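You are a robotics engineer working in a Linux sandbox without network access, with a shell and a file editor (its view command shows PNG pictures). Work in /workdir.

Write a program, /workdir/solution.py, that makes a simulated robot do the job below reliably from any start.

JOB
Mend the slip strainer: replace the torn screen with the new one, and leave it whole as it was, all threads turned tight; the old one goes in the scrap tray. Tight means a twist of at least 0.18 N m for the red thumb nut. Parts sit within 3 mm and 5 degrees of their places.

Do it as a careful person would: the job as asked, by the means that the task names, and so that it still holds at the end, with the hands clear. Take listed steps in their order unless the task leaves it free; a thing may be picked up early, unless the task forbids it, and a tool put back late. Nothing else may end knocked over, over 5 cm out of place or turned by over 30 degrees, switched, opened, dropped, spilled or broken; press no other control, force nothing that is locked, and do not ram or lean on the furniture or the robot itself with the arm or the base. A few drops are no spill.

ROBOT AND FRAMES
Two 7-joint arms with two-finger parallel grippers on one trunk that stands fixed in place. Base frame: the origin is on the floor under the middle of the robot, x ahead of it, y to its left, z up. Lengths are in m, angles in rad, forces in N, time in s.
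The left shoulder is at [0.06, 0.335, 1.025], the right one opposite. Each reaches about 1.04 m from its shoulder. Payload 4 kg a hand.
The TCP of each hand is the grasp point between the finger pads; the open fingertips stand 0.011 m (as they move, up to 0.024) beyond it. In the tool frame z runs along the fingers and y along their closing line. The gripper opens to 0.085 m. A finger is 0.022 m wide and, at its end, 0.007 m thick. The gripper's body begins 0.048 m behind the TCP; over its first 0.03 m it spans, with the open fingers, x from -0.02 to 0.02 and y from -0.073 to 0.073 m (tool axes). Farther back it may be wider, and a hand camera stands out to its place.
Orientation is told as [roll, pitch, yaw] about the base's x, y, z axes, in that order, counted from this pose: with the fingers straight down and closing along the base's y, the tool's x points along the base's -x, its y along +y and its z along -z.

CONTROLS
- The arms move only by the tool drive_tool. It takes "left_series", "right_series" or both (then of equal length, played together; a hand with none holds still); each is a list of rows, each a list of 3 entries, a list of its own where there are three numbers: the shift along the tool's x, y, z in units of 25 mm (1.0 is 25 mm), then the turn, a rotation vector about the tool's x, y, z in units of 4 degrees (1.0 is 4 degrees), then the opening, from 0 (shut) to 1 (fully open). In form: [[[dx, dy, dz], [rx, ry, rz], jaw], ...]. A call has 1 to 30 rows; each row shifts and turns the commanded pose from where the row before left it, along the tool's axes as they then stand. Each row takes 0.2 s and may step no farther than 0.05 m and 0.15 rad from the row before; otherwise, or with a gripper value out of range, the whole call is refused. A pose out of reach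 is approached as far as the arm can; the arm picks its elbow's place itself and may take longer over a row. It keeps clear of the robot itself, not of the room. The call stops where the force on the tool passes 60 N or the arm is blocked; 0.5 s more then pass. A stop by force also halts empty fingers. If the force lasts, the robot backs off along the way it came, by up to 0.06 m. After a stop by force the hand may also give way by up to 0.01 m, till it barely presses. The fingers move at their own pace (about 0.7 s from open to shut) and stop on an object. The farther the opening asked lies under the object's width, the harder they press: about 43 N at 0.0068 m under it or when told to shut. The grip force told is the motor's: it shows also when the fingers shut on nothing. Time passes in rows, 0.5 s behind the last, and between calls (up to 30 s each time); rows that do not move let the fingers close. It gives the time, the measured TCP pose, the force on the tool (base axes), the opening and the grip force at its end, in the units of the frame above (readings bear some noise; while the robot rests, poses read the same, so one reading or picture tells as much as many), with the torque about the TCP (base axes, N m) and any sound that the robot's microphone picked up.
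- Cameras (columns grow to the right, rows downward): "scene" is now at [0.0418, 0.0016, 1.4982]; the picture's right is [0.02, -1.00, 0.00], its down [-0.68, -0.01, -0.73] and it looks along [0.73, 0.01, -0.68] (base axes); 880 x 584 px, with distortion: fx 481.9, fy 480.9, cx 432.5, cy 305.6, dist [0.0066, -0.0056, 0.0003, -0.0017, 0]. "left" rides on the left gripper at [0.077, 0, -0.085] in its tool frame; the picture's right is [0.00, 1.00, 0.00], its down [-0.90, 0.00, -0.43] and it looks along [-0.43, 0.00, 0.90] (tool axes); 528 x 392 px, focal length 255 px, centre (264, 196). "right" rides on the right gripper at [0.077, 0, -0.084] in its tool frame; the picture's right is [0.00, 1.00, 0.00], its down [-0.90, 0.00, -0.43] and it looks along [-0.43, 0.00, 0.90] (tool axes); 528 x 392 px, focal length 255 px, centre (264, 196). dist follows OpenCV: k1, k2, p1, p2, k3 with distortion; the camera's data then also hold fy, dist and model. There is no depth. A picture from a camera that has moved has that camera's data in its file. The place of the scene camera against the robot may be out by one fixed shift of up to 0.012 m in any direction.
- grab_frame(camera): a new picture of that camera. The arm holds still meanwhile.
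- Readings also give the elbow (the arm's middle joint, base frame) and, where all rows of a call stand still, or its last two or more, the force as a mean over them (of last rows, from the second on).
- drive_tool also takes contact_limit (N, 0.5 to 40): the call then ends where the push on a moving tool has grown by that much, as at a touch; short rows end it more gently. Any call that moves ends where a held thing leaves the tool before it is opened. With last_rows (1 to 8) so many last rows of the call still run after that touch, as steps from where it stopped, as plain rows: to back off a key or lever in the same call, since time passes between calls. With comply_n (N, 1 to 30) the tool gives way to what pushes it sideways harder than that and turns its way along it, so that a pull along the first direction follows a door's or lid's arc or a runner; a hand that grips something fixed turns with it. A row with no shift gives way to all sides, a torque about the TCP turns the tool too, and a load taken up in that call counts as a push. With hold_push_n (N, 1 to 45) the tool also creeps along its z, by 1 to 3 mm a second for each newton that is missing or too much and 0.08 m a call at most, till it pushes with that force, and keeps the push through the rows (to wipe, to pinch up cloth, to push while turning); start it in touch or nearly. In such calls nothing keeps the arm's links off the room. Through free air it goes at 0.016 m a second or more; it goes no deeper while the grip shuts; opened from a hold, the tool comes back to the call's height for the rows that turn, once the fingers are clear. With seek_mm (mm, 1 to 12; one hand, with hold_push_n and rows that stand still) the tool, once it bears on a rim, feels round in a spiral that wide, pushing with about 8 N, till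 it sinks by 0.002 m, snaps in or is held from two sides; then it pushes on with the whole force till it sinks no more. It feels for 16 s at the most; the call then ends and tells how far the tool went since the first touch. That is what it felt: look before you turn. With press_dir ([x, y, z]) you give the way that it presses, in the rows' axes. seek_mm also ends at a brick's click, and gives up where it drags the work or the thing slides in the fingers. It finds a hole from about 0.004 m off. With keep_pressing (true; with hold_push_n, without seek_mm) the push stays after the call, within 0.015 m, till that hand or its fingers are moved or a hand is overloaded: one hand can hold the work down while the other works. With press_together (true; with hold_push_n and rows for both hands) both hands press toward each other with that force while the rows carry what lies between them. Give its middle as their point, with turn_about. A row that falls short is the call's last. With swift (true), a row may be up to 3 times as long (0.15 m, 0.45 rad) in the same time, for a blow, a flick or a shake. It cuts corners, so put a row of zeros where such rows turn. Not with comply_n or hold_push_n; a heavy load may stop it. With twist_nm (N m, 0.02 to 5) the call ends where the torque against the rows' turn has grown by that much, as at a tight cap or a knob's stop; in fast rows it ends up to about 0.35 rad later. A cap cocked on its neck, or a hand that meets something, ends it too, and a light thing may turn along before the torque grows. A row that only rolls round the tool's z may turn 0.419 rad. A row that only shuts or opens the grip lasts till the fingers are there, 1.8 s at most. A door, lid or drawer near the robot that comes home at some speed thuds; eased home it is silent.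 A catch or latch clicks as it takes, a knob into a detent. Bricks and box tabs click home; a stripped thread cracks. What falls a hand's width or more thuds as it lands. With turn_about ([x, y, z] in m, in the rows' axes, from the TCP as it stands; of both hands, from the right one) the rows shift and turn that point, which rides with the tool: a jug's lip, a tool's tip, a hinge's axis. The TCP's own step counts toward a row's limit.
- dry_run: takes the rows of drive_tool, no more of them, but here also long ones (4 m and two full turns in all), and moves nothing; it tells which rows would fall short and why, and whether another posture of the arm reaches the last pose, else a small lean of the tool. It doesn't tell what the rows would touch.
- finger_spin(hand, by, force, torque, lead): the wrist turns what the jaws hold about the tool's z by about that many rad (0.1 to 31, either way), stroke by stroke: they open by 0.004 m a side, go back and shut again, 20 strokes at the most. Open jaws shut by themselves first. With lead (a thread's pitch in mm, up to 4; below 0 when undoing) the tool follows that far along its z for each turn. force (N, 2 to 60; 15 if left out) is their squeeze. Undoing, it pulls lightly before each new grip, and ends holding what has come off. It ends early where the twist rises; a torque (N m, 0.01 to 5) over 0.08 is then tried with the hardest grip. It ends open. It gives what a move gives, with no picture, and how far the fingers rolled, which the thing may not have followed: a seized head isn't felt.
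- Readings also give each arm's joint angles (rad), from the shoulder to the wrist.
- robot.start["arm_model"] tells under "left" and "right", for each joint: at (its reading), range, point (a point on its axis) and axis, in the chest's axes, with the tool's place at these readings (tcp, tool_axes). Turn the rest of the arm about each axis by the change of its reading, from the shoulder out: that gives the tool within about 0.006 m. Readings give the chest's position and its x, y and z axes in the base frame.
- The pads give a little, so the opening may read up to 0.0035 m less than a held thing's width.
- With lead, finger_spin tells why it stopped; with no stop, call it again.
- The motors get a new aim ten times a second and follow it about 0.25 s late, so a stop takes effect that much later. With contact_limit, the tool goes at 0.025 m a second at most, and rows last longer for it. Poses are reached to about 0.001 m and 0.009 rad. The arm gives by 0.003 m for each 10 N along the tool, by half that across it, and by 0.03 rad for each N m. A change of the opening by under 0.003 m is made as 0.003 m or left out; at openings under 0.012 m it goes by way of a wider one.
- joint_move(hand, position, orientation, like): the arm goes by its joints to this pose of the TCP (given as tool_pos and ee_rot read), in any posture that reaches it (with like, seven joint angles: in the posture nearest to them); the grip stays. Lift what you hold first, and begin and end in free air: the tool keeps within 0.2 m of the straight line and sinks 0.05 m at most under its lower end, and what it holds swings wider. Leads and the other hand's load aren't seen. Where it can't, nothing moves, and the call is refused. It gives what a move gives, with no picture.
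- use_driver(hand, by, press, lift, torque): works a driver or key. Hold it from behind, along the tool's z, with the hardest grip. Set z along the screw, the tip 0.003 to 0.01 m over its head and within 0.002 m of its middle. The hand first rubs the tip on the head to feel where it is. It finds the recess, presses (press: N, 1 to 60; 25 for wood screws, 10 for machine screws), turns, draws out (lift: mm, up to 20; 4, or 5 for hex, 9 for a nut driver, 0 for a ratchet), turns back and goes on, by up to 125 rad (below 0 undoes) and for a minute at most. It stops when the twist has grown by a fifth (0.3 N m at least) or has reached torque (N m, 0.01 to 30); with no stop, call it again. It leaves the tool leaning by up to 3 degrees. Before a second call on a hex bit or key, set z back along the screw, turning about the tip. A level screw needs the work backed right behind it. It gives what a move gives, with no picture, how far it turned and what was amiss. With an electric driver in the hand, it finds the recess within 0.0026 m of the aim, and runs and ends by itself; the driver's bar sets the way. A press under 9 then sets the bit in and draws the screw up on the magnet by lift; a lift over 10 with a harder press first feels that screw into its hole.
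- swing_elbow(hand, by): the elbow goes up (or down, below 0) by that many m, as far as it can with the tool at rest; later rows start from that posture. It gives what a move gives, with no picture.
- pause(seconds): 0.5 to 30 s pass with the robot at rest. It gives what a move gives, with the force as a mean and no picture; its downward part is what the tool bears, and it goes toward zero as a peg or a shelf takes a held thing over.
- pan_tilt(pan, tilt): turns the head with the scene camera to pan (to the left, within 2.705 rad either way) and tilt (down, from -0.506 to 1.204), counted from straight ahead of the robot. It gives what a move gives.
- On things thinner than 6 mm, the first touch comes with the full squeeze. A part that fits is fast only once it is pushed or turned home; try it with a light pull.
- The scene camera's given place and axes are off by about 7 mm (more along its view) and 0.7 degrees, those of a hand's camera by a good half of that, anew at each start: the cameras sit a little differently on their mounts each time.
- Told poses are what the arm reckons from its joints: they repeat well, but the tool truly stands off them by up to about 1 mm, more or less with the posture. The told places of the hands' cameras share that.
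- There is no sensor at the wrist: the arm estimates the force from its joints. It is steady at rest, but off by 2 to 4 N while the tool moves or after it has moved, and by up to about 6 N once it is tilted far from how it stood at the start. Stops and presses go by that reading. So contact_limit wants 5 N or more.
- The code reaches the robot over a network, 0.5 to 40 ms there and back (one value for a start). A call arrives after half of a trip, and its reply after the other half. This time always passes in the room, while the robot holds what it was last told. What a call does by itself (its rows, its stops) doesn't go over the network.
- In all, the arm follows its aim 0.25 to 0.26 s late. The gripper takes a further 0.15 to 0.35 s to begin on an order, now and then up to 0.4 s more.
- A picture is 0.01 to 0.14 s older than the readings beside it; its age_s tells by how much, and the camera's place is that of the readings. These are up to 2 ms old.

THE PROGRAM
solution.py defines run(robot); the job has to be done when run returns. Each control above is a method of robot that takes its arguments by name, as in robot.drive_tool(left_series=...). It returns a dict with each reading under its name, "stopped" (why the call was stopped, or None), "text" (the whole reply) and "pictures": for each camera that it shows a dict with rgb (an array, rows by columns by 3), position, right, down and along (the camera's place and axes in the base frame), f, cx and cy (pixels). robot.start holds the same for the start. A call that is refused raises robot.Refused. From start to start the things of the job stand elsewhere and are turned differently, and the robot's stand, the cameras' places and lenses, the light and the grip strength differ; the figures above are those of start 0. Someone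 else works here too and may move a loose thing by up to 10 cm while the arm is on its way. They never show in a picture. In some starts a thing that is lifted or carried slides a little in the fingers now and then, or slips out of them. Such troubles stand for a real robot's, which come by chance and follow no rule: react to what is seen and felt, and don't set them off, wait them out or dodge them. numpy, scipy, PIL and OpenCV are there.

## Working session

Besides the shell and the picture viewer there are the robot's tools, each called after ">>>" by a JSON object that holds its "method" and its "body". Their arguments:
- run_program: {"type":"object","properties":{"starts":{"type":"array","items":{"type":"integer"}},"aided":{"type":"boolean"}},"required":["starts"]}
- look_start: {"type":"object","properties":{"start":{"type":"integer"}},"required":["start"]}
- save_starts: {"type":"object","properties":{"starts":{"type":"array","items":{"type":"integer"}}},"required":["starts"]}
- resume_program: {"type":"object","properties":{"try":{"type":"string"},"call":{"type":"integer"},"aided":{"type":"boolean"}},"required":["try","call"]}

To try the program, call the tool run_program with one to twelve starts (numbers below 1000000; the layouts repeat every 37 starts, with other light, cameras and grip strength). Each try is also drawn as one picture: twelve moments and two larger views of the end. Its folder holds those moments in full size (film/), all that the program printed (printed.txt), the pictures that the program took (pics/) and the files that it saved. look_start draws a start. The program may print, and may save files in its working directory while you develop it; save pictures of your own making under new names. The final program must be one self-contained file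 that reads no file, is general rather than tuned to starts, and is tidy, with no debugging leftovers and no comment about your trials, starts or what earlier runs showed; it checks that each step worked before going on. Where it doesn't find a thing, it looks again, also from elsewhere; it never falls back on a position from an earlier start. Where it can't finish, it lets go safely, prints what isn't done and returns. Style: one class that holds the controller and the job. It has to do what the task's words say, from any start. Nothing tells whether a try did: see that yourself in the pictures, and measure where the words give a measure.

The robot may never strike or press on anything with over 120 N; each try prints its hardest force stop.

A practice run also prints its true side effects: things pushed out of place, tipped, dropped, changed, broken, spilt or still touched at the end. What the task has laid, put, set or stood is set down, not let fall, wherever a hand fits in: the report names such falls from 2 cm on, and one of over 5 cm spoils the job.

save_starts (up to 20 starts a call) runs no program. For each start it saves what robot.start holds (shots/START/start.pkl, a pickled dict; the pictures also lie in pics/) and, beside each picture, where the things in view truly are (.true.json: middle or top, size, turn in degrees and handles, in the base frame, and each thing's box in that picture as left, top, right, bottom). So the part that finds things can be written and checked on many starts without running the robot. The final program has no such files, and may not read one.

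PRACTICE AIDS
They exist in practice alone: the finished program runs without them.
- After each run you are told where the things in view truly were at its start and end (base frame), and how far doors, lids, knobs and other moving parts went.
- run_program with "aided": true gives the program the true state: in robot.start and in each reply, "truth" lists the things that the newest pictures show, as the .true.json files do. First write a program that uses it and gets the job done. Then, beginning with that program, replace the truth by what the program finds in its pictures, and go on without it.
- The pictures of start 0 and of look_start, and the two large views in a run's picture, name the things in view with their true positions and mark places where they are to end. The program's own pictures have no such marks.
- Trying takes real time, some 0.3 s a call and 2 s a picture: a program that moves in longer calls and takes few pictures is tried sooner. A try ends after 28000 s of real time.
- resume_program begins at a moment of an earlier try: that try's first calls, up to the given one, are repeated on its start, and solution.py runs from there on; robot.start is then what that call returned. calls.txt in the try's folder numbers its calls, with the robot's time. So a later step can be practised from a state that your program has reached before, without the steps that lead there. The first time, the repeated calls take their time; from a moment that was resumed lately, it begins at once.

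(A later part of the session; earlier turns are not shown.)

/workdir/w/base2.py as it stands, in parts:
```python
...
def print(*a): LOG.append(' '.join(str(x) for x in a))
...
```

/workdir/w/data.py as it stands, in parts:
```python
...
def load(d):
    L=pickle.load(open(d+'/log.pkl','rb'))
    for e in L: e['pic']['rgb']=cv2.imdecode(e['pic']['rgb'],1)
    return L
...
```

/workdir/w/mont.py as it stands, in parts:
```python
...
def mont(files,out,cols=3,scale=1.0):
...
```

```bash
cd /workdir && ls && ls w runs && cat w/base2.py && cat w/data.py && cat solution.py | tail -n 220
```

```text
pics
runs
shots
solution.py
start0
w
runs:
003_start0
004_start0
005_start0
006_start1
006_start14
006_start16
006_start20
006_start21
006_start26
006_start3
006_start30
006_start31
006_start32
006_start34
006_start7
007_start0
007_start111
007_start148
007_start185
007_start222
007_start259
007_start37
007_start74

w:
a.png
b.png
base0.py
base1.py
base2.py
data.py
mont.py
import numpy as np, cv2, pickle, time
LOG=[]
def print(*a): LOG.append(' '.join(str(x) for x in a))
from scipy.spatial.transform import Rotation as Rot
R0=np.diag([-1.,1.,-1.])
SIDE={'left':1,'right':-1}
def ori(a): return Rot.from_euler('xyz',a).as_matrix()@R0
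def up(z): return np.array([0,0,z])
def wrap(a): return (a+np.pi)%(2*np.pi)-np.pi
class B:
    def __init__(s,robot):
        s.r=robot; s.jaw={'left':1.,'right':1.}; s.st=dict(robot.start); s.n=0; s.T={}; s.log=[]
    def take(s,rep,h=None,tag=''):
        s.st.update(rep); s.n+=1
        if h:
            print('%3d %s %s'%(s.n,h[0],tag),'t',rep['time_s'],rep[h+'_tool_pos'],rep[h+'_ee_rot'],'F',rep[h+'_ft_force'],'Tz',rep[h+'_wrist_torque'][2],'w',rep[h+'_grip_width'],rep[h+'_gripper_force'],'j47',rep[h+'_joint angles'][3],rep[h+'_joint angles'][6])
            extra=[l[:170] for l in rep['text'].split('\n') if not l.startswith(('left_','right_','left joints','right joints','chest','head','time_s','stops so'))]
            if extra: print('       ',extra)
        return rep
    def az(s,h,p): return np.arctan2(p[1]-0.335*SIDE[h],p[0]-0.06)
    def pose(s,h):
        p=np.array(s.st[h+'_tool_pos']); a=np.array(s.st[h+'_ee_rot'],float)
        g=s.az(h,p)+SIDE[h]*(np.pi-0.3-s.st[h+'_joint angles'][6])
        a[2]=g+wrap(a[2]-g)
        return p,a
    def reach(s,h,p,a):
        return np.linalg.norm(np.array(p)-0.3095*ori(a)[:,2]-[0.06,0.335*SIDE[h],1.025])
    def rows(s,h,p,a,jaw,step=0.03,turn=0.14):
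        p0,a0=s.pose(h); a=a0 if a is None else np.array(a,float); d=np.array(p)-p0
        n=max(1,int(np.ceil(np.linalg.norm(d)/step)),int(np.ceil(np.linalg.norm(a-a0)/turn)))
        Rs=[ori(a0+(a-a0)*i/n) for i in range(n+1)]
        return [[(A.T@d/n/0.025).tolist(),(Rot.from_matrix(A.T@Bm).as_rotvec()/np.radians(4)).tolist(),jaw] for A,Bm in zip(Rs,Rs[1:])]
    def Z(s,h,n=1): return [[[0,0,0],[0,0,0],s.jaw[h]]]*n
    def go(s,h,p,a=None,jaw=None,step=0.03,tag='go',**kw):
        if jaw is not None: s.jaw[h]=jaw
        rows=s.rows(h,p,a,s.jaw[h],step)+(s.Z(h,2) if not kw else [])
        for i in range(0,len(rows),30):
            rep=s.take(s.r.drive_tool(**{h+'_series':rows[i:i+30]},**kw),h,tag)
            if rep['stopped']: break
        return rep
    def grip(s,h,w,**kw):
        s.jaw[h]=w/0.085
        return s.take(s.r.drive_tool(**{h+'_series':s.Z(h,5)},**kw),h,'grip')
    def grab(s,c,names=(),tag=''):
        rep=s.take(s.r.grab_frame(camera=c))
        s.T=rep.get('truth',[])
        if names: print('    pic',c,[(t['name'][:5],t['centre'],t['yaw'],t['tilt']) for t in s.T if t['name'].startswith(tuple(names))])
        pic=dict(rep['pictures'][c]); pic['rgb']=cv2.imencode('.png',pic['rgb'])[1]
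        s.log.append(dict(cam=c,tag=tag,pic=pic,truth=s.T,state={k:v for k,v in rep.items() if k not in('pictures','truth','text')}))
        return rep['pictures'][c]
    def dump(s): pickle.dump(s.log,open('log.pkl','wb')); open('log.txt','w').write('\n'.join(LOG)+'\n')
    def true(s,name,near=None):
        c=[t for t in s.T if t['name'].startswith(name)]
        if near is not None: c.sort(key=lambda t:np.linalg.norm(np.array(t['centre'][:2])-near[:2]))
        return np.array(c[0].get('centre',c[0].get('top'))),np.radians(c[0]['yaw'])
    def park(s,h): s.go(h,[0.33,0.47*SIDE[h],1.1],[0,0,1.2*SIDE[h]])
    def pull(s,h,p,a,lim=0.715):
        p=np.array(p,float)
        while s.reach(h,p,a)>lim:
            z=s.az(h,p); p[:2]-=0.005*np.array([np.cos(z),np.sin(z)])
        return p
import pickle,glob,cv2,numpy as np
def load(d):
    L=pickle.load(open(d+'/log.pkl','rb'))
    for e in L: e['pic']['rgb']=cv2.imdecode(e['pic']['rgb'],1)
    return L
def true(e,name):
    return [t for t in e['truth'] if t['name'].startswith(name)]
import numpy as np, cv2, pickle, time
LOG=[]
def print(*a): LOG.append(' '.join(str(x) for x in a))
from scipy.spatial.transform import Rotation as Rot
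R0=np.diag([-1.,1.,-1.])
SIDE={'left':1,'right':-1}
def ori(a): return Rot.from_euler('xyz',a).as_matrix()@R0
def up(z): return np.array([0,0,z])
def wrap(a): return (a+np.pi)%(2*np.pi)-np.pi
class B:
    def __init__(s,robot):
        s.r=robot; s.jaw={'left':1.,'right':1.}; s.st=dict(robot.start); s.n=0; s.T={}; s.log=[]
    def take(s,rep,h=None,tag=''):
        s.st.update(rep); s.n+=1
        if h:
            print('%3d %s %s'%(s.n,h[0],tag),'t',rep['time_s'],rep[h+'_tool_pos'],rep[h+'_ee_rot'],'F',rep[h+'_ft_force'],'Tz',rep[h+'_wrist_torque'][2],'w',rep[h+'_grip_width'],rep[h+'_gripper_force'],'j47',rep[h+'_joint angles'][3],rep[h+'_joint angles'][6])
            extra=[l[:170] for l in rep['text'].split('\n') if not l.startswith(('left_','right_','left joints','right joints','chest','head','time_s','stops so'))]
            if extra: print('       ',extra)
        return rep
    def az(s,h,p): return np.arctan2(p[1]-0.335*SIDE[h],p[0]-0.06)
    def pose(s,h):
        p=np.array(s.st[h+'_tool_pos']); a=np.array(s.st[h+'_ee_rot'],float)
        g=s.az(h,p)+SIDE[h]*(np.pi-0.3-s.st[h+'_joint angles'][6])
        a[2]=g+wrap(a[2]-g)
        return p,a
    def reach(s,h,p,a):
        return np.linalg.norm(np.array(p)-0.3095*ori(a)[:,2]-[0.06,0.335*SIDE[h],1.025])
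    def rows(s,h,p,a,jaw,step=0.03,turn=0.14):
        p0,a0=s.pose(h); a=a0 if a is None else np.array(a,float); d=np.array(p)-p0
        n=max(1,int(np.ceil(np.linalg.norm(d)/step)),int(np.ceil(np.linalg.norm(a-a0)/turn)))
        Rs=[ori(a0+(a-a0)*i/n) for i in range(n+1)]
        return [[(A.T@d/n/0.025).tolist(),(Rot.from_matrix(A.T@Bm).as_rotvec()/np.radians(4)).tolist(),jaw] for A,Bm in zip(Rs,Rs[1:])]
    def Z(s,h,n=1): return [[[0,0,0],[0,0,0],s.jaw[h]]]*n
    def go(s,h,p,a=None,jaw=None,step=0.03,tag='go',**kw):
        if jaw is not None: s.jaw[h]=jaw
        rows=s.rows(h,p,a,s.jaw[h],step)+(s.Z(h,2) if not kw else [])
        for i in range(0,len(rows),30):
            rep=s.take(s.r.drive_tool(**{h+'_series':rows[i:i+30]},**kw),h,tag)
            if rep['stopped']: break
        return rep
    def grip(s,h,w,**kw):
        s.jaw[h]=w/0.085
        return s.take(s.r.drive_tool(**{h+'_series':s.Z(h,5)},**kw),h,'grip')
    def grab(s,c,names=(),tag=''):
        rep=s.take(s.r.grab_frame(camera=c))
        s.T=rep.get('truth',[])
        if names: print('    pic',c,[(t['name'][:5],t['centre'],t['yaw'],t['tilt']) for t in s.T if t['name'].startswith(tuple(names))])
        pic=dict(rep['pictures'][c]); pic['rgb']=cv2.imencode('.png',pic['rgb'])[1]
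        s.log.append(dict(cam=c,tag=tag,pic=pic,truth=s.T,state={k:v for k,v in rep.items() if k not in('pictures','truth','text')}))
        return rep['pictures'][c]
    def dump(s): pickle.dump(s.log,open('log.pkl','wb')); open('log.txt','w').write('\n'.join(LOG)+'\n')
    def true(s,name,near=None):
        c=[t for t in s.T if t['name'].startswith(name)]
        if near is not None: c.sort(key=lambda t:np.linalg.norm(np.array(t['centre'][:2])-near[:2]))
        return np.array(c[0].get('centre',c[0].get('top'))),np.radians(c[0]['yaw'])
    def park(s,h): s.go(h,[0.33,0.47*SIDE[h],1.1],[0,0,1.2*SIDE[h]])
    def pull(s,h,p,a,lim=0.715):
        p=np.array(p,float)
        while s.reach(h,p,a)>lim:
            z=s.az(h,p); p[:2]-=0.005*np.array([np.cos(z),np.sin(z)])
        return p
def run(robot):
    b=B(robot)
    try: job(b,robot)
    except Exception as e:
        import traceback; print(traceback.format_exc())
        try:
            for h in SIDE:
                b.grab(h,('red','brush','torn','new'),'fail')
            b.grab('scene',('red','brush','torn','new'),'fail')
        except Exception: pass
    b.dump()
def job(b,robot):
    rng=np.random.default_rng(int(robot.start['pictures']['scene']['rgb'][::7,::7].sum()))
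    def off(m):
        r=rng.uniform(0,m); t=rng.uniform(0,6.28); o=np.array([r*np.cos(t),r*np.sin(t),0]); print('OFFSET',np.round(o*1000,1)); return o
    def held(h):
        if b.st[h+'_grip_width']<0.002: raise RuntimeError('lost')
    def P(h): return b.pose(h)[0]
    def at(p,z): return np.array([p[0],p[1],z])
    def carry_to(h,name,goal,a,z,near=None):
        b.grab(h,[name],'held '+name); held(h)
        c,_=b.true(name,P(h)); b.go(h,at(P(h)+at(goal,0)-c,z),a)
    def touch(h,dz):
        return b.go(h,P(h)-up(dz),None,step=0.0015,contact_limit=6,tag='touch')
    b.park('left'); b.park('right')
    b.take(robot.pan_tilt(pan=0.08,tilt=0.82)); b.grab('scene',['str'],tag='scene')
    c,_=b.true('strainer'); tray,_=b.true('mend scrap')
    NUT=(('right',c+[0,-0.085,0],[0.52,-0.12]),('left',c+[0,0.085,0],[0.525,0.33]))
    for h,n,spot in NUT:
        sd=SIDE[h]; z=b.az(h,c)
        for d,hz,t in ((0.4,0.96,-0.25),(np.pi*1.5,0.95,0),(np.pi,0.99,0.35),(np.pi/2+0.3,0.95,0)):
            a=[0,t,z+sd*d]
            b.go(h,b.pull(h,[c[0],c[1],hz],a),a,jaw=1.); b.grab(h,tag='cal')
        a=[0,0,sd*np.pi/2]
        b.go(h,at(n,0.93),a,jaw=0.55); b.grab(h,['red'],'over nut')
        b.go(h,at(b.true('red',n)[0],0.895),a,step=0.01)
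        for i in range(5):
            rep=b.take(robot.finger_spin(hand=h,by=-31,force=30,torque=0.6,lead=-1.25),h,'spin')
            if rep['stopped']: break
        b.jaw[h]=0.0
        b.go(h,P(h)+up(0.025)); b.grab(h,['red'],'held red'); held(h)
        a=[0,0,sd*np.pi/2]
        b.go(h,spot+[0.935],a); b.go(h,spot+[0.785],a); b.grab(h,['red'],'held red'); held(h)
        touch(h,0.025); b.grip(h,0.045); b.go(h,spot+[0.83],a); b.grab(h,['red'],'nut on table')
        b.go(h,spot+[1.0],a)
        if h=='right': b.park(h)
    h='left'; a=[0,0,np.pi/2]; spot=[0.60,0.232]
    b.go(h,at(c,0.95),a,jaw=0.55); b.grab(h,['brush'],'over bridge')
    b.go(h,at(c,0.88),a,step=0.01); b.grab(h,['brush'],'at bridge')
    b.grip(h,0.0); b.grab(h,['brush'],'held brush')
    b.go(h,at(c,0.91),a,step=0.005); b.grab(h,['brush'],'held brush')
    b.go(h,at(c,0.96),a,step=0.01); b.grab(h,['brush'],'held brush'); held(h)
    a=[0,0,np.pi]
    b.go(h,spot+[0.96],a); b.go(h,spot+[0.825],a); b.grab(h,['brush'],'held brush'); held(h)
    touch(h,0.03); b.grip(h,0.047); b.go(h,spot+[0.88],a); b.grab(h,['brush'],'bridge on table')
    b.go(h,spot+[0.96],a); b.grab(h,['brush'],'bridge on table'); b.park(h)
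    b.grab('scene',['brush','torn'],'scene')
    h='right'; a=[0,0,-np.pi/2]
    b.go(h,at(c-[0.055,0,0],0.95),a,jaw=0.3); b.grab(h,['torn'],'over torn')
    b.go(h,at(c-[0.055,0,0],0.852),a,step=0.01); b.grip(h,0); b.grab(h,['torn'],'held torn')
    b.go(h,P(h)+up(0.02),a,step=0.005); b.go(h,at(P(h),0.945),a,step=0.01)
    carry_to(h,'torn',tray,a,0.945); b.grab(h,['torn','scrap'],'held torn'); held(h)
    b.go(h,at(P(h),0.805),a); touch(h,0.03); b.grip(h,0.025); b.go(h,at(P(h),0.95),a); b.grab(h,['torn'],'torn in tray')
    b.park(h); b.grab('scene',['new','torn'],'scene')
    h='left'; ns,_=b.true('new'); z=b.az(h,ns)
    if rng.random()<0.5:
        a=[0,0,z+np.pi/2]; g=-0.055*np.array([np.cos(z),np.sin(z),0]); a2=[0,0,np.pi/2]; gz=0.785
    else:
        a=[0,0.45,z+np.pi]; g=0.055*np.array([-np.sin(z),np.cos(z),0])-0.024*np.sin(0.45)*np.array([np.cos(z),np.sin(z),0]); a2=[0,0.45,np.pi*0.7]; gz=0.784
    print('GRASP',a)
    b.go(h,at(P(h),1.0)); b.go(h,b.pull(h,at(ns+g,0.95),a),a,jaw=0.3); b.grab(h,['new'],'over new')
    b.go(h,at(ns+g,0.84),a); b.grab(h,['new'],'over new'); ns,_=b.true('new')
    b.go(h,at(ns+g,0.83),a);b.go(h,at(ns+g,gz),a,step=0.01); b.grip(h,0); b.grab(h,['new'],'held new')
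    b.go(h,at(P(h),0.94),a); b.grab(h,['new'],'held new'); held(h)
    b.go(h,at(P(h)+[-0.15,-0.08,0],0.94),a2)
    carry_to(h,'new',c,a2,0.94); b.go(h,at(P(h),0.875),a2,step=0.015)
    carry_to(h,'new',c+off(0.003),a2,0.875); b.grab(h,['new'],'held new')
    touch(h,0.03); b.grab(h,['new'],'seat new')
    if b.true('new')[0][2]>0.8285:
        b.take(robot.drive_tool(left_series=b.Z(h,3),hold_push_n=10,seek_mm=4,press_dir=(ori(b.pose(h)[1]).T@[0,0,-1]).tolist()),h,'seek'); b.grab(h,['new'],'seat new')
    b.grip(h,0.025); b.go(h,at(P(h),0.95)); b.grab(h,['new'],'new on stand')
    a=[0,0,np.pi]; b.go(h,spot+[0.95],a,jaw=0.55); b.grab(h,['brush'],'over bridge'); br,yaw=b.true('brush')
    a=[0,0,np.pi+wrap(2*yaw)/2]
    b.go(h,at(br,0.87),a); b.grab(h,['brush'],'over bridge')
    b.go(h,at(br,0.808),a,step=0.01); b.grip(h,0); b.grab(h,['brush'],'held brush')
    b.go(h,at(P(h),0.96),a); a=[0,0,np.pi/2]; b.go(h,at(c,0.96),a); held(h)
    carry_to(h,'brush',c,a,0.912); carry_to(h,'brush',c+off(0.003),a,0.912); b.grab(h,['brush'],'held brush')
    touch(h,0.04); b.grab(h,['brush'],'seat brush')
    if b.true('brush')[0][2]>0.8545:
        b.take(robot.drive_tool(left_series=b.Z(h,3),hold_push_n=10,seek_mm=4),h,'seek'); b.grab(h,['brush'],'seat brush')
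    b.grip(h,0.047); b.go(h,at(P(h),0.96)); b.grab(h,['brush','new'],'bridge on stand')
    for h,n,spot in NUT[::-1]:
        sd=SIDE[h]; a=[0,0,sd*np.pi/2]
        b.go(h,spot+[0.96],a,jaw=0.55); b.go(h,spot+[0.83],a); b.grab(h,['red'],'nut on table')
        q,yaw=b.true('red',np.array(spot)); print('nutyaw',np.degrees(yaw))
        b.go(h,at(q,0.80),a); b.go(h,at(q,0.767),a,step=0.01); b.grip(h,0); b.grab(h,['red'],'held red')
        b.go(h,at(q,0.935),a); b.go(h,at(n,0.935),a); held(h)
        carry_to(h,'red',n+off(0.0025),a,0.917); b.grab(h,['red'],'held red')
        touch(h,0.02); b.grab(h,['red'],'seat red')
        if b.true('red',n)[0][2]>0.887:
            b.take(robot.drive_tool(**{h+'_series':b.Z(h,3)},hold_push_n=8,seek_mm=3),h,'seek'); b.grab(h,['red'],'seat red')
        for i in range(5):
            rep=b.take(robot.finger_spin(hand=h,by=31,force=25,torque=0.3,lead=1.25),h,'spin'); b.grab(h,['red'],'spun')
            if rep['stopped']: break
        b.jaw[h]=0.5
        for tw in (0.2,0.4,0.7,1.2):
            p,a=b.pose(h); b.go(h,p,[0,0,sd*np.pi]); b.grip(h,0)
            b.take(robot.drive_tool(**{h+'_series':[[[0,0,0],[0,0,0.5],0]]*20},twist_nm=tw),h,'twist %.1f'%tw)
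            b.take(robot.pause(seconds=0.5),h,'pause')
            b.grip(h,0.045); b.grab(h,['red','str'],'twisted')
        b.go(h,at(P(h),0.96)); b.grab(h,['red','brush','new','str'],'done')
        if h=='left': b.park(h)
    h='right'; a=[0,0,-np.pi]
    b.go(h,at(c+[0,-0.13,0],0.96),a,jaw=0); b.go(h,at(c+[0,-0.13,0],0.83),a)
    b.go(h,at(c+[0,-0.08,0],0.83),a,step=0.002,contact_limit=20,tag='push'); b.grab(h,['str'],'pushed')
    b.go(h,at(c+[0,-0.13,0],0.83),a); b.go(h,at(c+[0,-0.13,0],0.96),a); b.park(h); b.grab('scene',['str','red'],'scene')
```

View /workdir/start0/pics/000_scene.png

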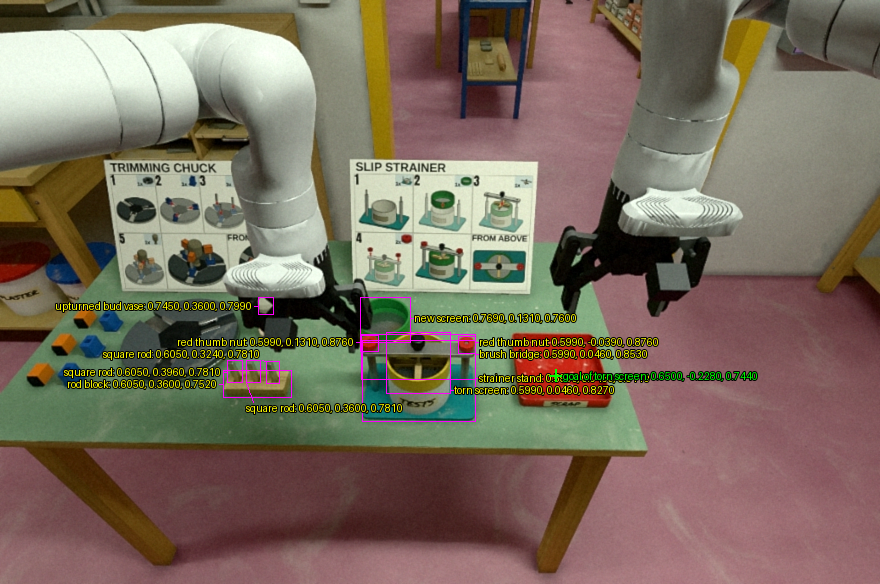

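```bash
cd /workdir && cat w/mont.py && cat > w/t1.py <<'E'
import sys; sys.path.insert(0,'w')
from data import *; from mont import mont
L=load('runs/007_start111')
for i,e in enumerate(L): print(i,e['cam'],e['tag'],end=' | ')
print()
print(L[0]['truth'])
print({k:v for k,v in L[0]['pic'].items() if k!='rgb'})
print({k:v for k,v in L[1]['pic'].items() if k!='rgb'})
mont([cv2.cvtColor(e['pic']['rgb'],cv2.COLOR_RGB2BGR) for e in L[1:13]],'w/a.png',3,1.0)
E
python3 w/t1.py
```

```text
import sys,cv2,numpy as np
def mont(files,out,cols=3,scale=1.0):
    ims=[cv2.imread(f) if isinstance(f,str) else f for f in files]
    ims=[cv2.resize(i,None,fx=scale,fy=scale,interpolation=cv2.INTER_AREA if scale<1 else cv2.INTER_CUBIC) for i in ims]
    h=max(i.shape[0] for i in ims);w=max(i.shape[1] for i in ims)
    rows=(len(ims)+cols-1)//cols
    M=np.zeros((rows*h,cols*w,3),np.uint8)
    for k,i in enumerate(ims):
        M[k//cols*h:k//cols*h+i.shape[0],k%cols*w:k%cols*w+i.shape[1]]=i
    cv2.imwrite(out,M)
if __name__=='__main__':
    mont(sys.argv[4:],sys.argv[1],int(sys.argv[2]),float(sys.argv[3]))
0 scene scene | 1 right cal | 2 right cal | 3 right cal | 4 right cal | 5 right over nut | 6 right held red | 7 right held red | 8 right nut on table | 9 left cal | 10 left cal | 11 left cal | 12 left cal | 13 left over nut | 14 left held red | 15 left held red | 16 left nut on table | 17 left over bridge | 18 left at bridge | 19 left held brush | 20 left held brush | 21 left held brush | 22 left held brush | 23 left bridge on table | 24 left bridge on table | 25 scene scene | 26 right over torn | 27 right held torn | 28 right held torn | 29 right held torn | 30 right torn in tray | 31 scene scene | 32 left over new | 33 left over new | 34 left held new | 35 left held new | 36 left held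 new | 37 left held new | 38 left held new | 39 left seat new | 40 left new on stand | 41 left over bridge | 42 left over bridge | 43 left held brush | 44 left held brush | 45 left held brush | 46 left held brush | 47 left seat brush | 48 left bridge on stand | 49 left nut on table | 50 left held red | 51 left held red | 52 left held red | 53 left seat red | 54 left seat red | 55 left spun | 56 left spun | 57 left spun | 58 left twisted | 59 left twisted | 60 left twisted | 61 left twisted | 62 left done | 63 right nut on table | 64 right held red | 65 right held red | 66 right held red | 67 right seat red | 68 right spun | 69 right spun | 70 right spun | 71 right twisted | 72 right twisted | 73 right twisted | 74 right twisted | 75 right done | 76 right pushed | 77 scene scene | 
[{'name': 'strainer stand', 'centre': [0.599, 0.046, 0.811], 'size': [0.21, 0.13, 0.142], 'yaw': -90.0, 'tilt': 0, 'foot_top_z': [0.74, 0.882]}, {'name': 'new screen', 'centre': [0.769, 0.131, 0.76], 'size': [0.115, 0.115, 0.04], 'yaw': 48.0, 'tilt': 0, 'foot_top_z': [0.74, 0.78]}, {'name': 'brush bridge', 'centre': [0.599, 0.046, 0.853], 'size': [0.2, 0.088, 0.082], 'yaw': -90.0, 'tilt': 0, 'foot_top_z': [0.812, 0.894]}, {'name': 'red thumb nut', 'centre': [0.599, 0.131, 0.876], 'size': [0.028, 0.028, 0.016], 'yaw': -90.0, 'tilt': 0, 'foot_top_z': [0.868, 0.884]}, {'name': 'red thumb nut', 'centre': [0.599, -0.039, 0.876], 'size': [0.028, 0.028, 0.016], 'yaw': -90.0, 'tilt': 0, 'foot_top_z': [0.868, 0.884]}, {'name': 'torn screen', 'centre': [0.599, 0.046, 0.827], 'size': [0.115, 0.115, 0.04], 'yaw': -90.0, 'tilt': 0, 'foot_top_z': [0.807, 0.847]}, {'name': 'mend scrap', 'top': [0.65, -0.228, 0.744], 'size': [0.164, 0.164], 'yaw': -90.0}, {'name': 'square rod', 'centre': [0.605, 0.396, 0.781],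 'size': [0.01, 0.01, 0.07], 'yaw': -90.0, 'tilt': 0, 'foot_top_z': [0.746, 0.816]}, {'name': 'square rod', 'centre': [0.605, 0.36, 0.781], 'size': [0.01, 0.01, 0.07], 'yaw': -90.0, 'tilt': 0, 'foot_top_z': [0.746, 0.816]}, {'name': 'square rod', 'centre': [0.605, 0.324, 0.781], 'size': [0.01, 0.01, 0.07], 'yaw': -90.0, 'tilt': 0, 'foot_top_z': [0.746, 0.816]}]
{'position': array([0.0372, 0.0077, 1.4914]), 'right': array([ 0.0813, -0.9967,  0.    ]), 'down': array([-0.728 , -0.0594, -0.683 ]), 'along': array([ 0.6808,  0.0555, -0.7304]), 'f': 474.5, 'cx': 432.5, 'cy': 305.6, 'fy': 473.5, 'dist': array([ 0.0066, -0.0056,  0.0003, -0.0017,  0.    ]), 'model': 'radial', 'age_s': 0.109}
{'position': array([0.5089, 0.0248, 1.0202]), 'right': array([-0.2062,  0.9785, -0.0018]), 'down': array([0.7541, 0.1601, 0.6369]), 'along': array([ 0.6236,  0.13  , -0.7709]), 'f': 254.6, 'cx': 264.0, 'cy': 196.0, 'age_s': 0.125}
```

View /workdir/w/a.png

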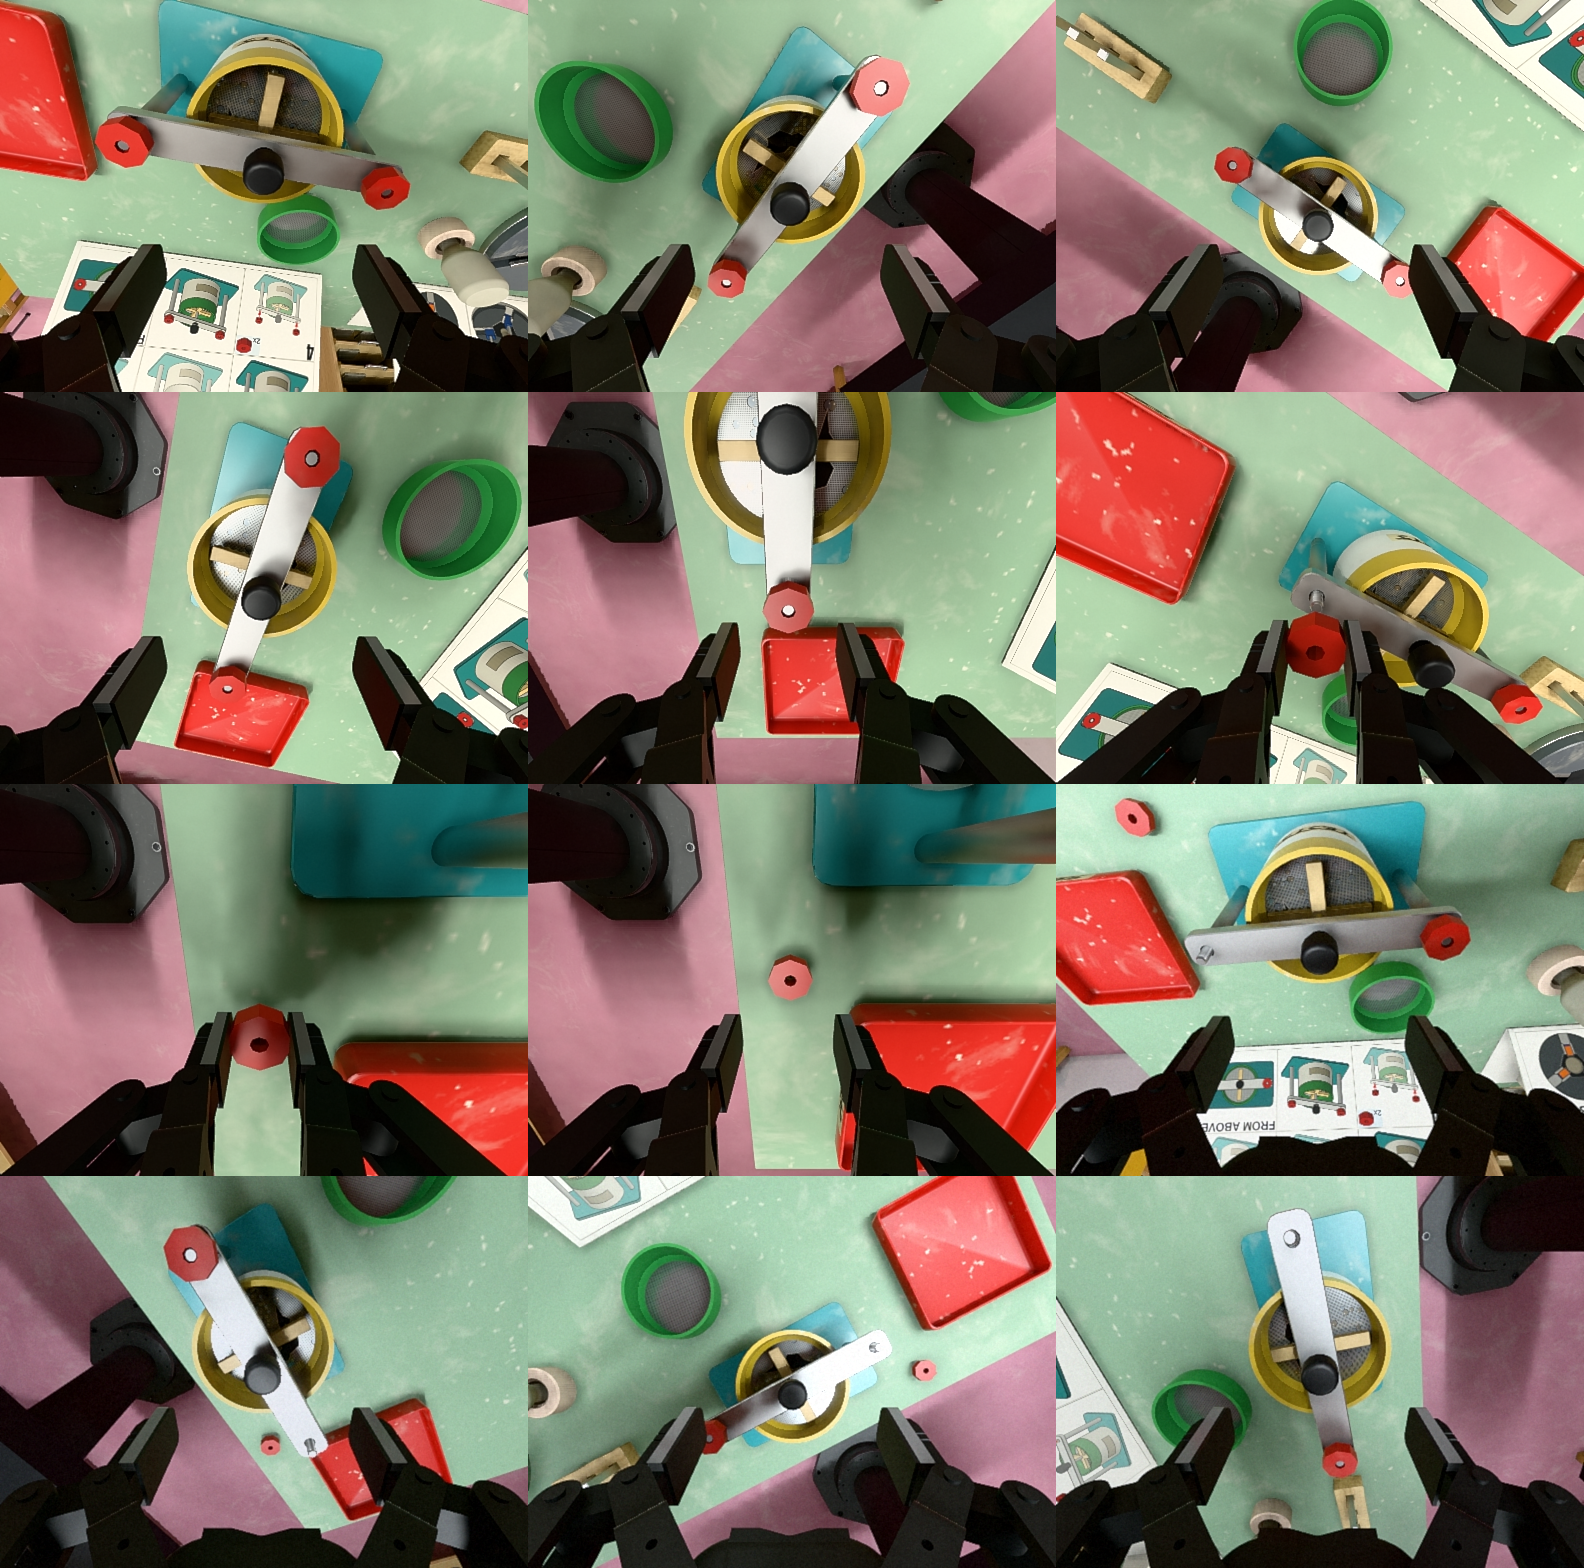

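```bash
cd /workdir && cat > w/t1.py <<'E'
import sys; sys.path.insert(0,'w')
from data import *; from mont import mont
L=load('runs/007_start111')
ix=[17,18,19,21,22,23,24,26,27,29,30,32,33,34,37,39,40,41,42,46]
mont([cv2.cvtColor(L[i]['pic']['rgb'],cv2.COLOR_RGB2BGR) for i in ix],'w/a.png',4,0.9)
E
python3 w/t1.py; grep -n "brush" runs/007_start0/log.txt | cut -c1-200 | head -50
```

```text
57:    pic left [('brush', [0.599, 0.046, 0.853], -90.0, 0)]
59:    pic left [('brush', [0.599, 0.046, 0.853], -90.0, 0)]
61:    pic left [('brush', [0.599, 0.046, 0.853], -90.0, 0)]
63:    pic left [('brush', [0.599, 0.046, 0.883], -90.0, 0)]
65:    pic left [('brush', [0.599, 0.045, 0.932], -90.0, 1)]
68:    pic left [('brush', [0.601, 0.232, 0.799], 0.0, 0)]
73:    pic left [('brush', [0.6, 0.232, 0.781], 1.0, 0)]
75:    pic left [('brush', [0.6, 0.232, 0.781], 1.0, 0)]
77:    pic scene [('brush', [0.6, 0.232, 0.781], 1.0, 0), ('torn ', [0.599, 0.046, 0.827], -90.0, 0)]
126:    pic left [('brush', [0.6, 0.232, 0.781], 1.0, 0)]
128:    pic left [('brush', [0.6, 0.232, 0.781], 1.0, 0)]
131:    pic left [('brush', [0.6, 0.233, 0.781], 1.0, 0)]
134:    pic left [('brush', [0.601, 0.057, 0.919], -78.0, 32)]
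137:    pic left [('brush', [0.601, 0.045, 0.877], -76.0, 33)]
139:    pic left [('brush', [0.601, 0.044, 0.877], -75.0, 33)]
142:    pic left [('brush', [0.6, 0.042, 0.875], -73.0, 32)]
145:    pic left [('brush', [0.599, 0.04, 0.866], -73.0, 25)]
148:    pic left [('new s', [0.597, 0.045, 0.827], 12.0, 0), ('brush', [0.597, 0.053, 0.854], -70.0, 3)]
198:    pic left [('strai', [0.595, 0.044, 0.811], -88.0, 0), ('new s', [0.597, 0.045, 0.827], 13.0, 0), ('brush', [0.597, 0.052, 0.854], -70.0, 3), ('red t', [0.632, 0.12, 0.756], 177.0, 180), ('red 
257:    pic right [('strai', [0.595, 0.044, 0.811], -88.0, 0), ('new s', [0.596, 0.044, 0.827], 13.0, 0), ('brush', [0.597, 0.051, 0.854], -70.0, 3), ('red t', [0.632, 0.12, 0.756], 177.0, 180), ('red
```

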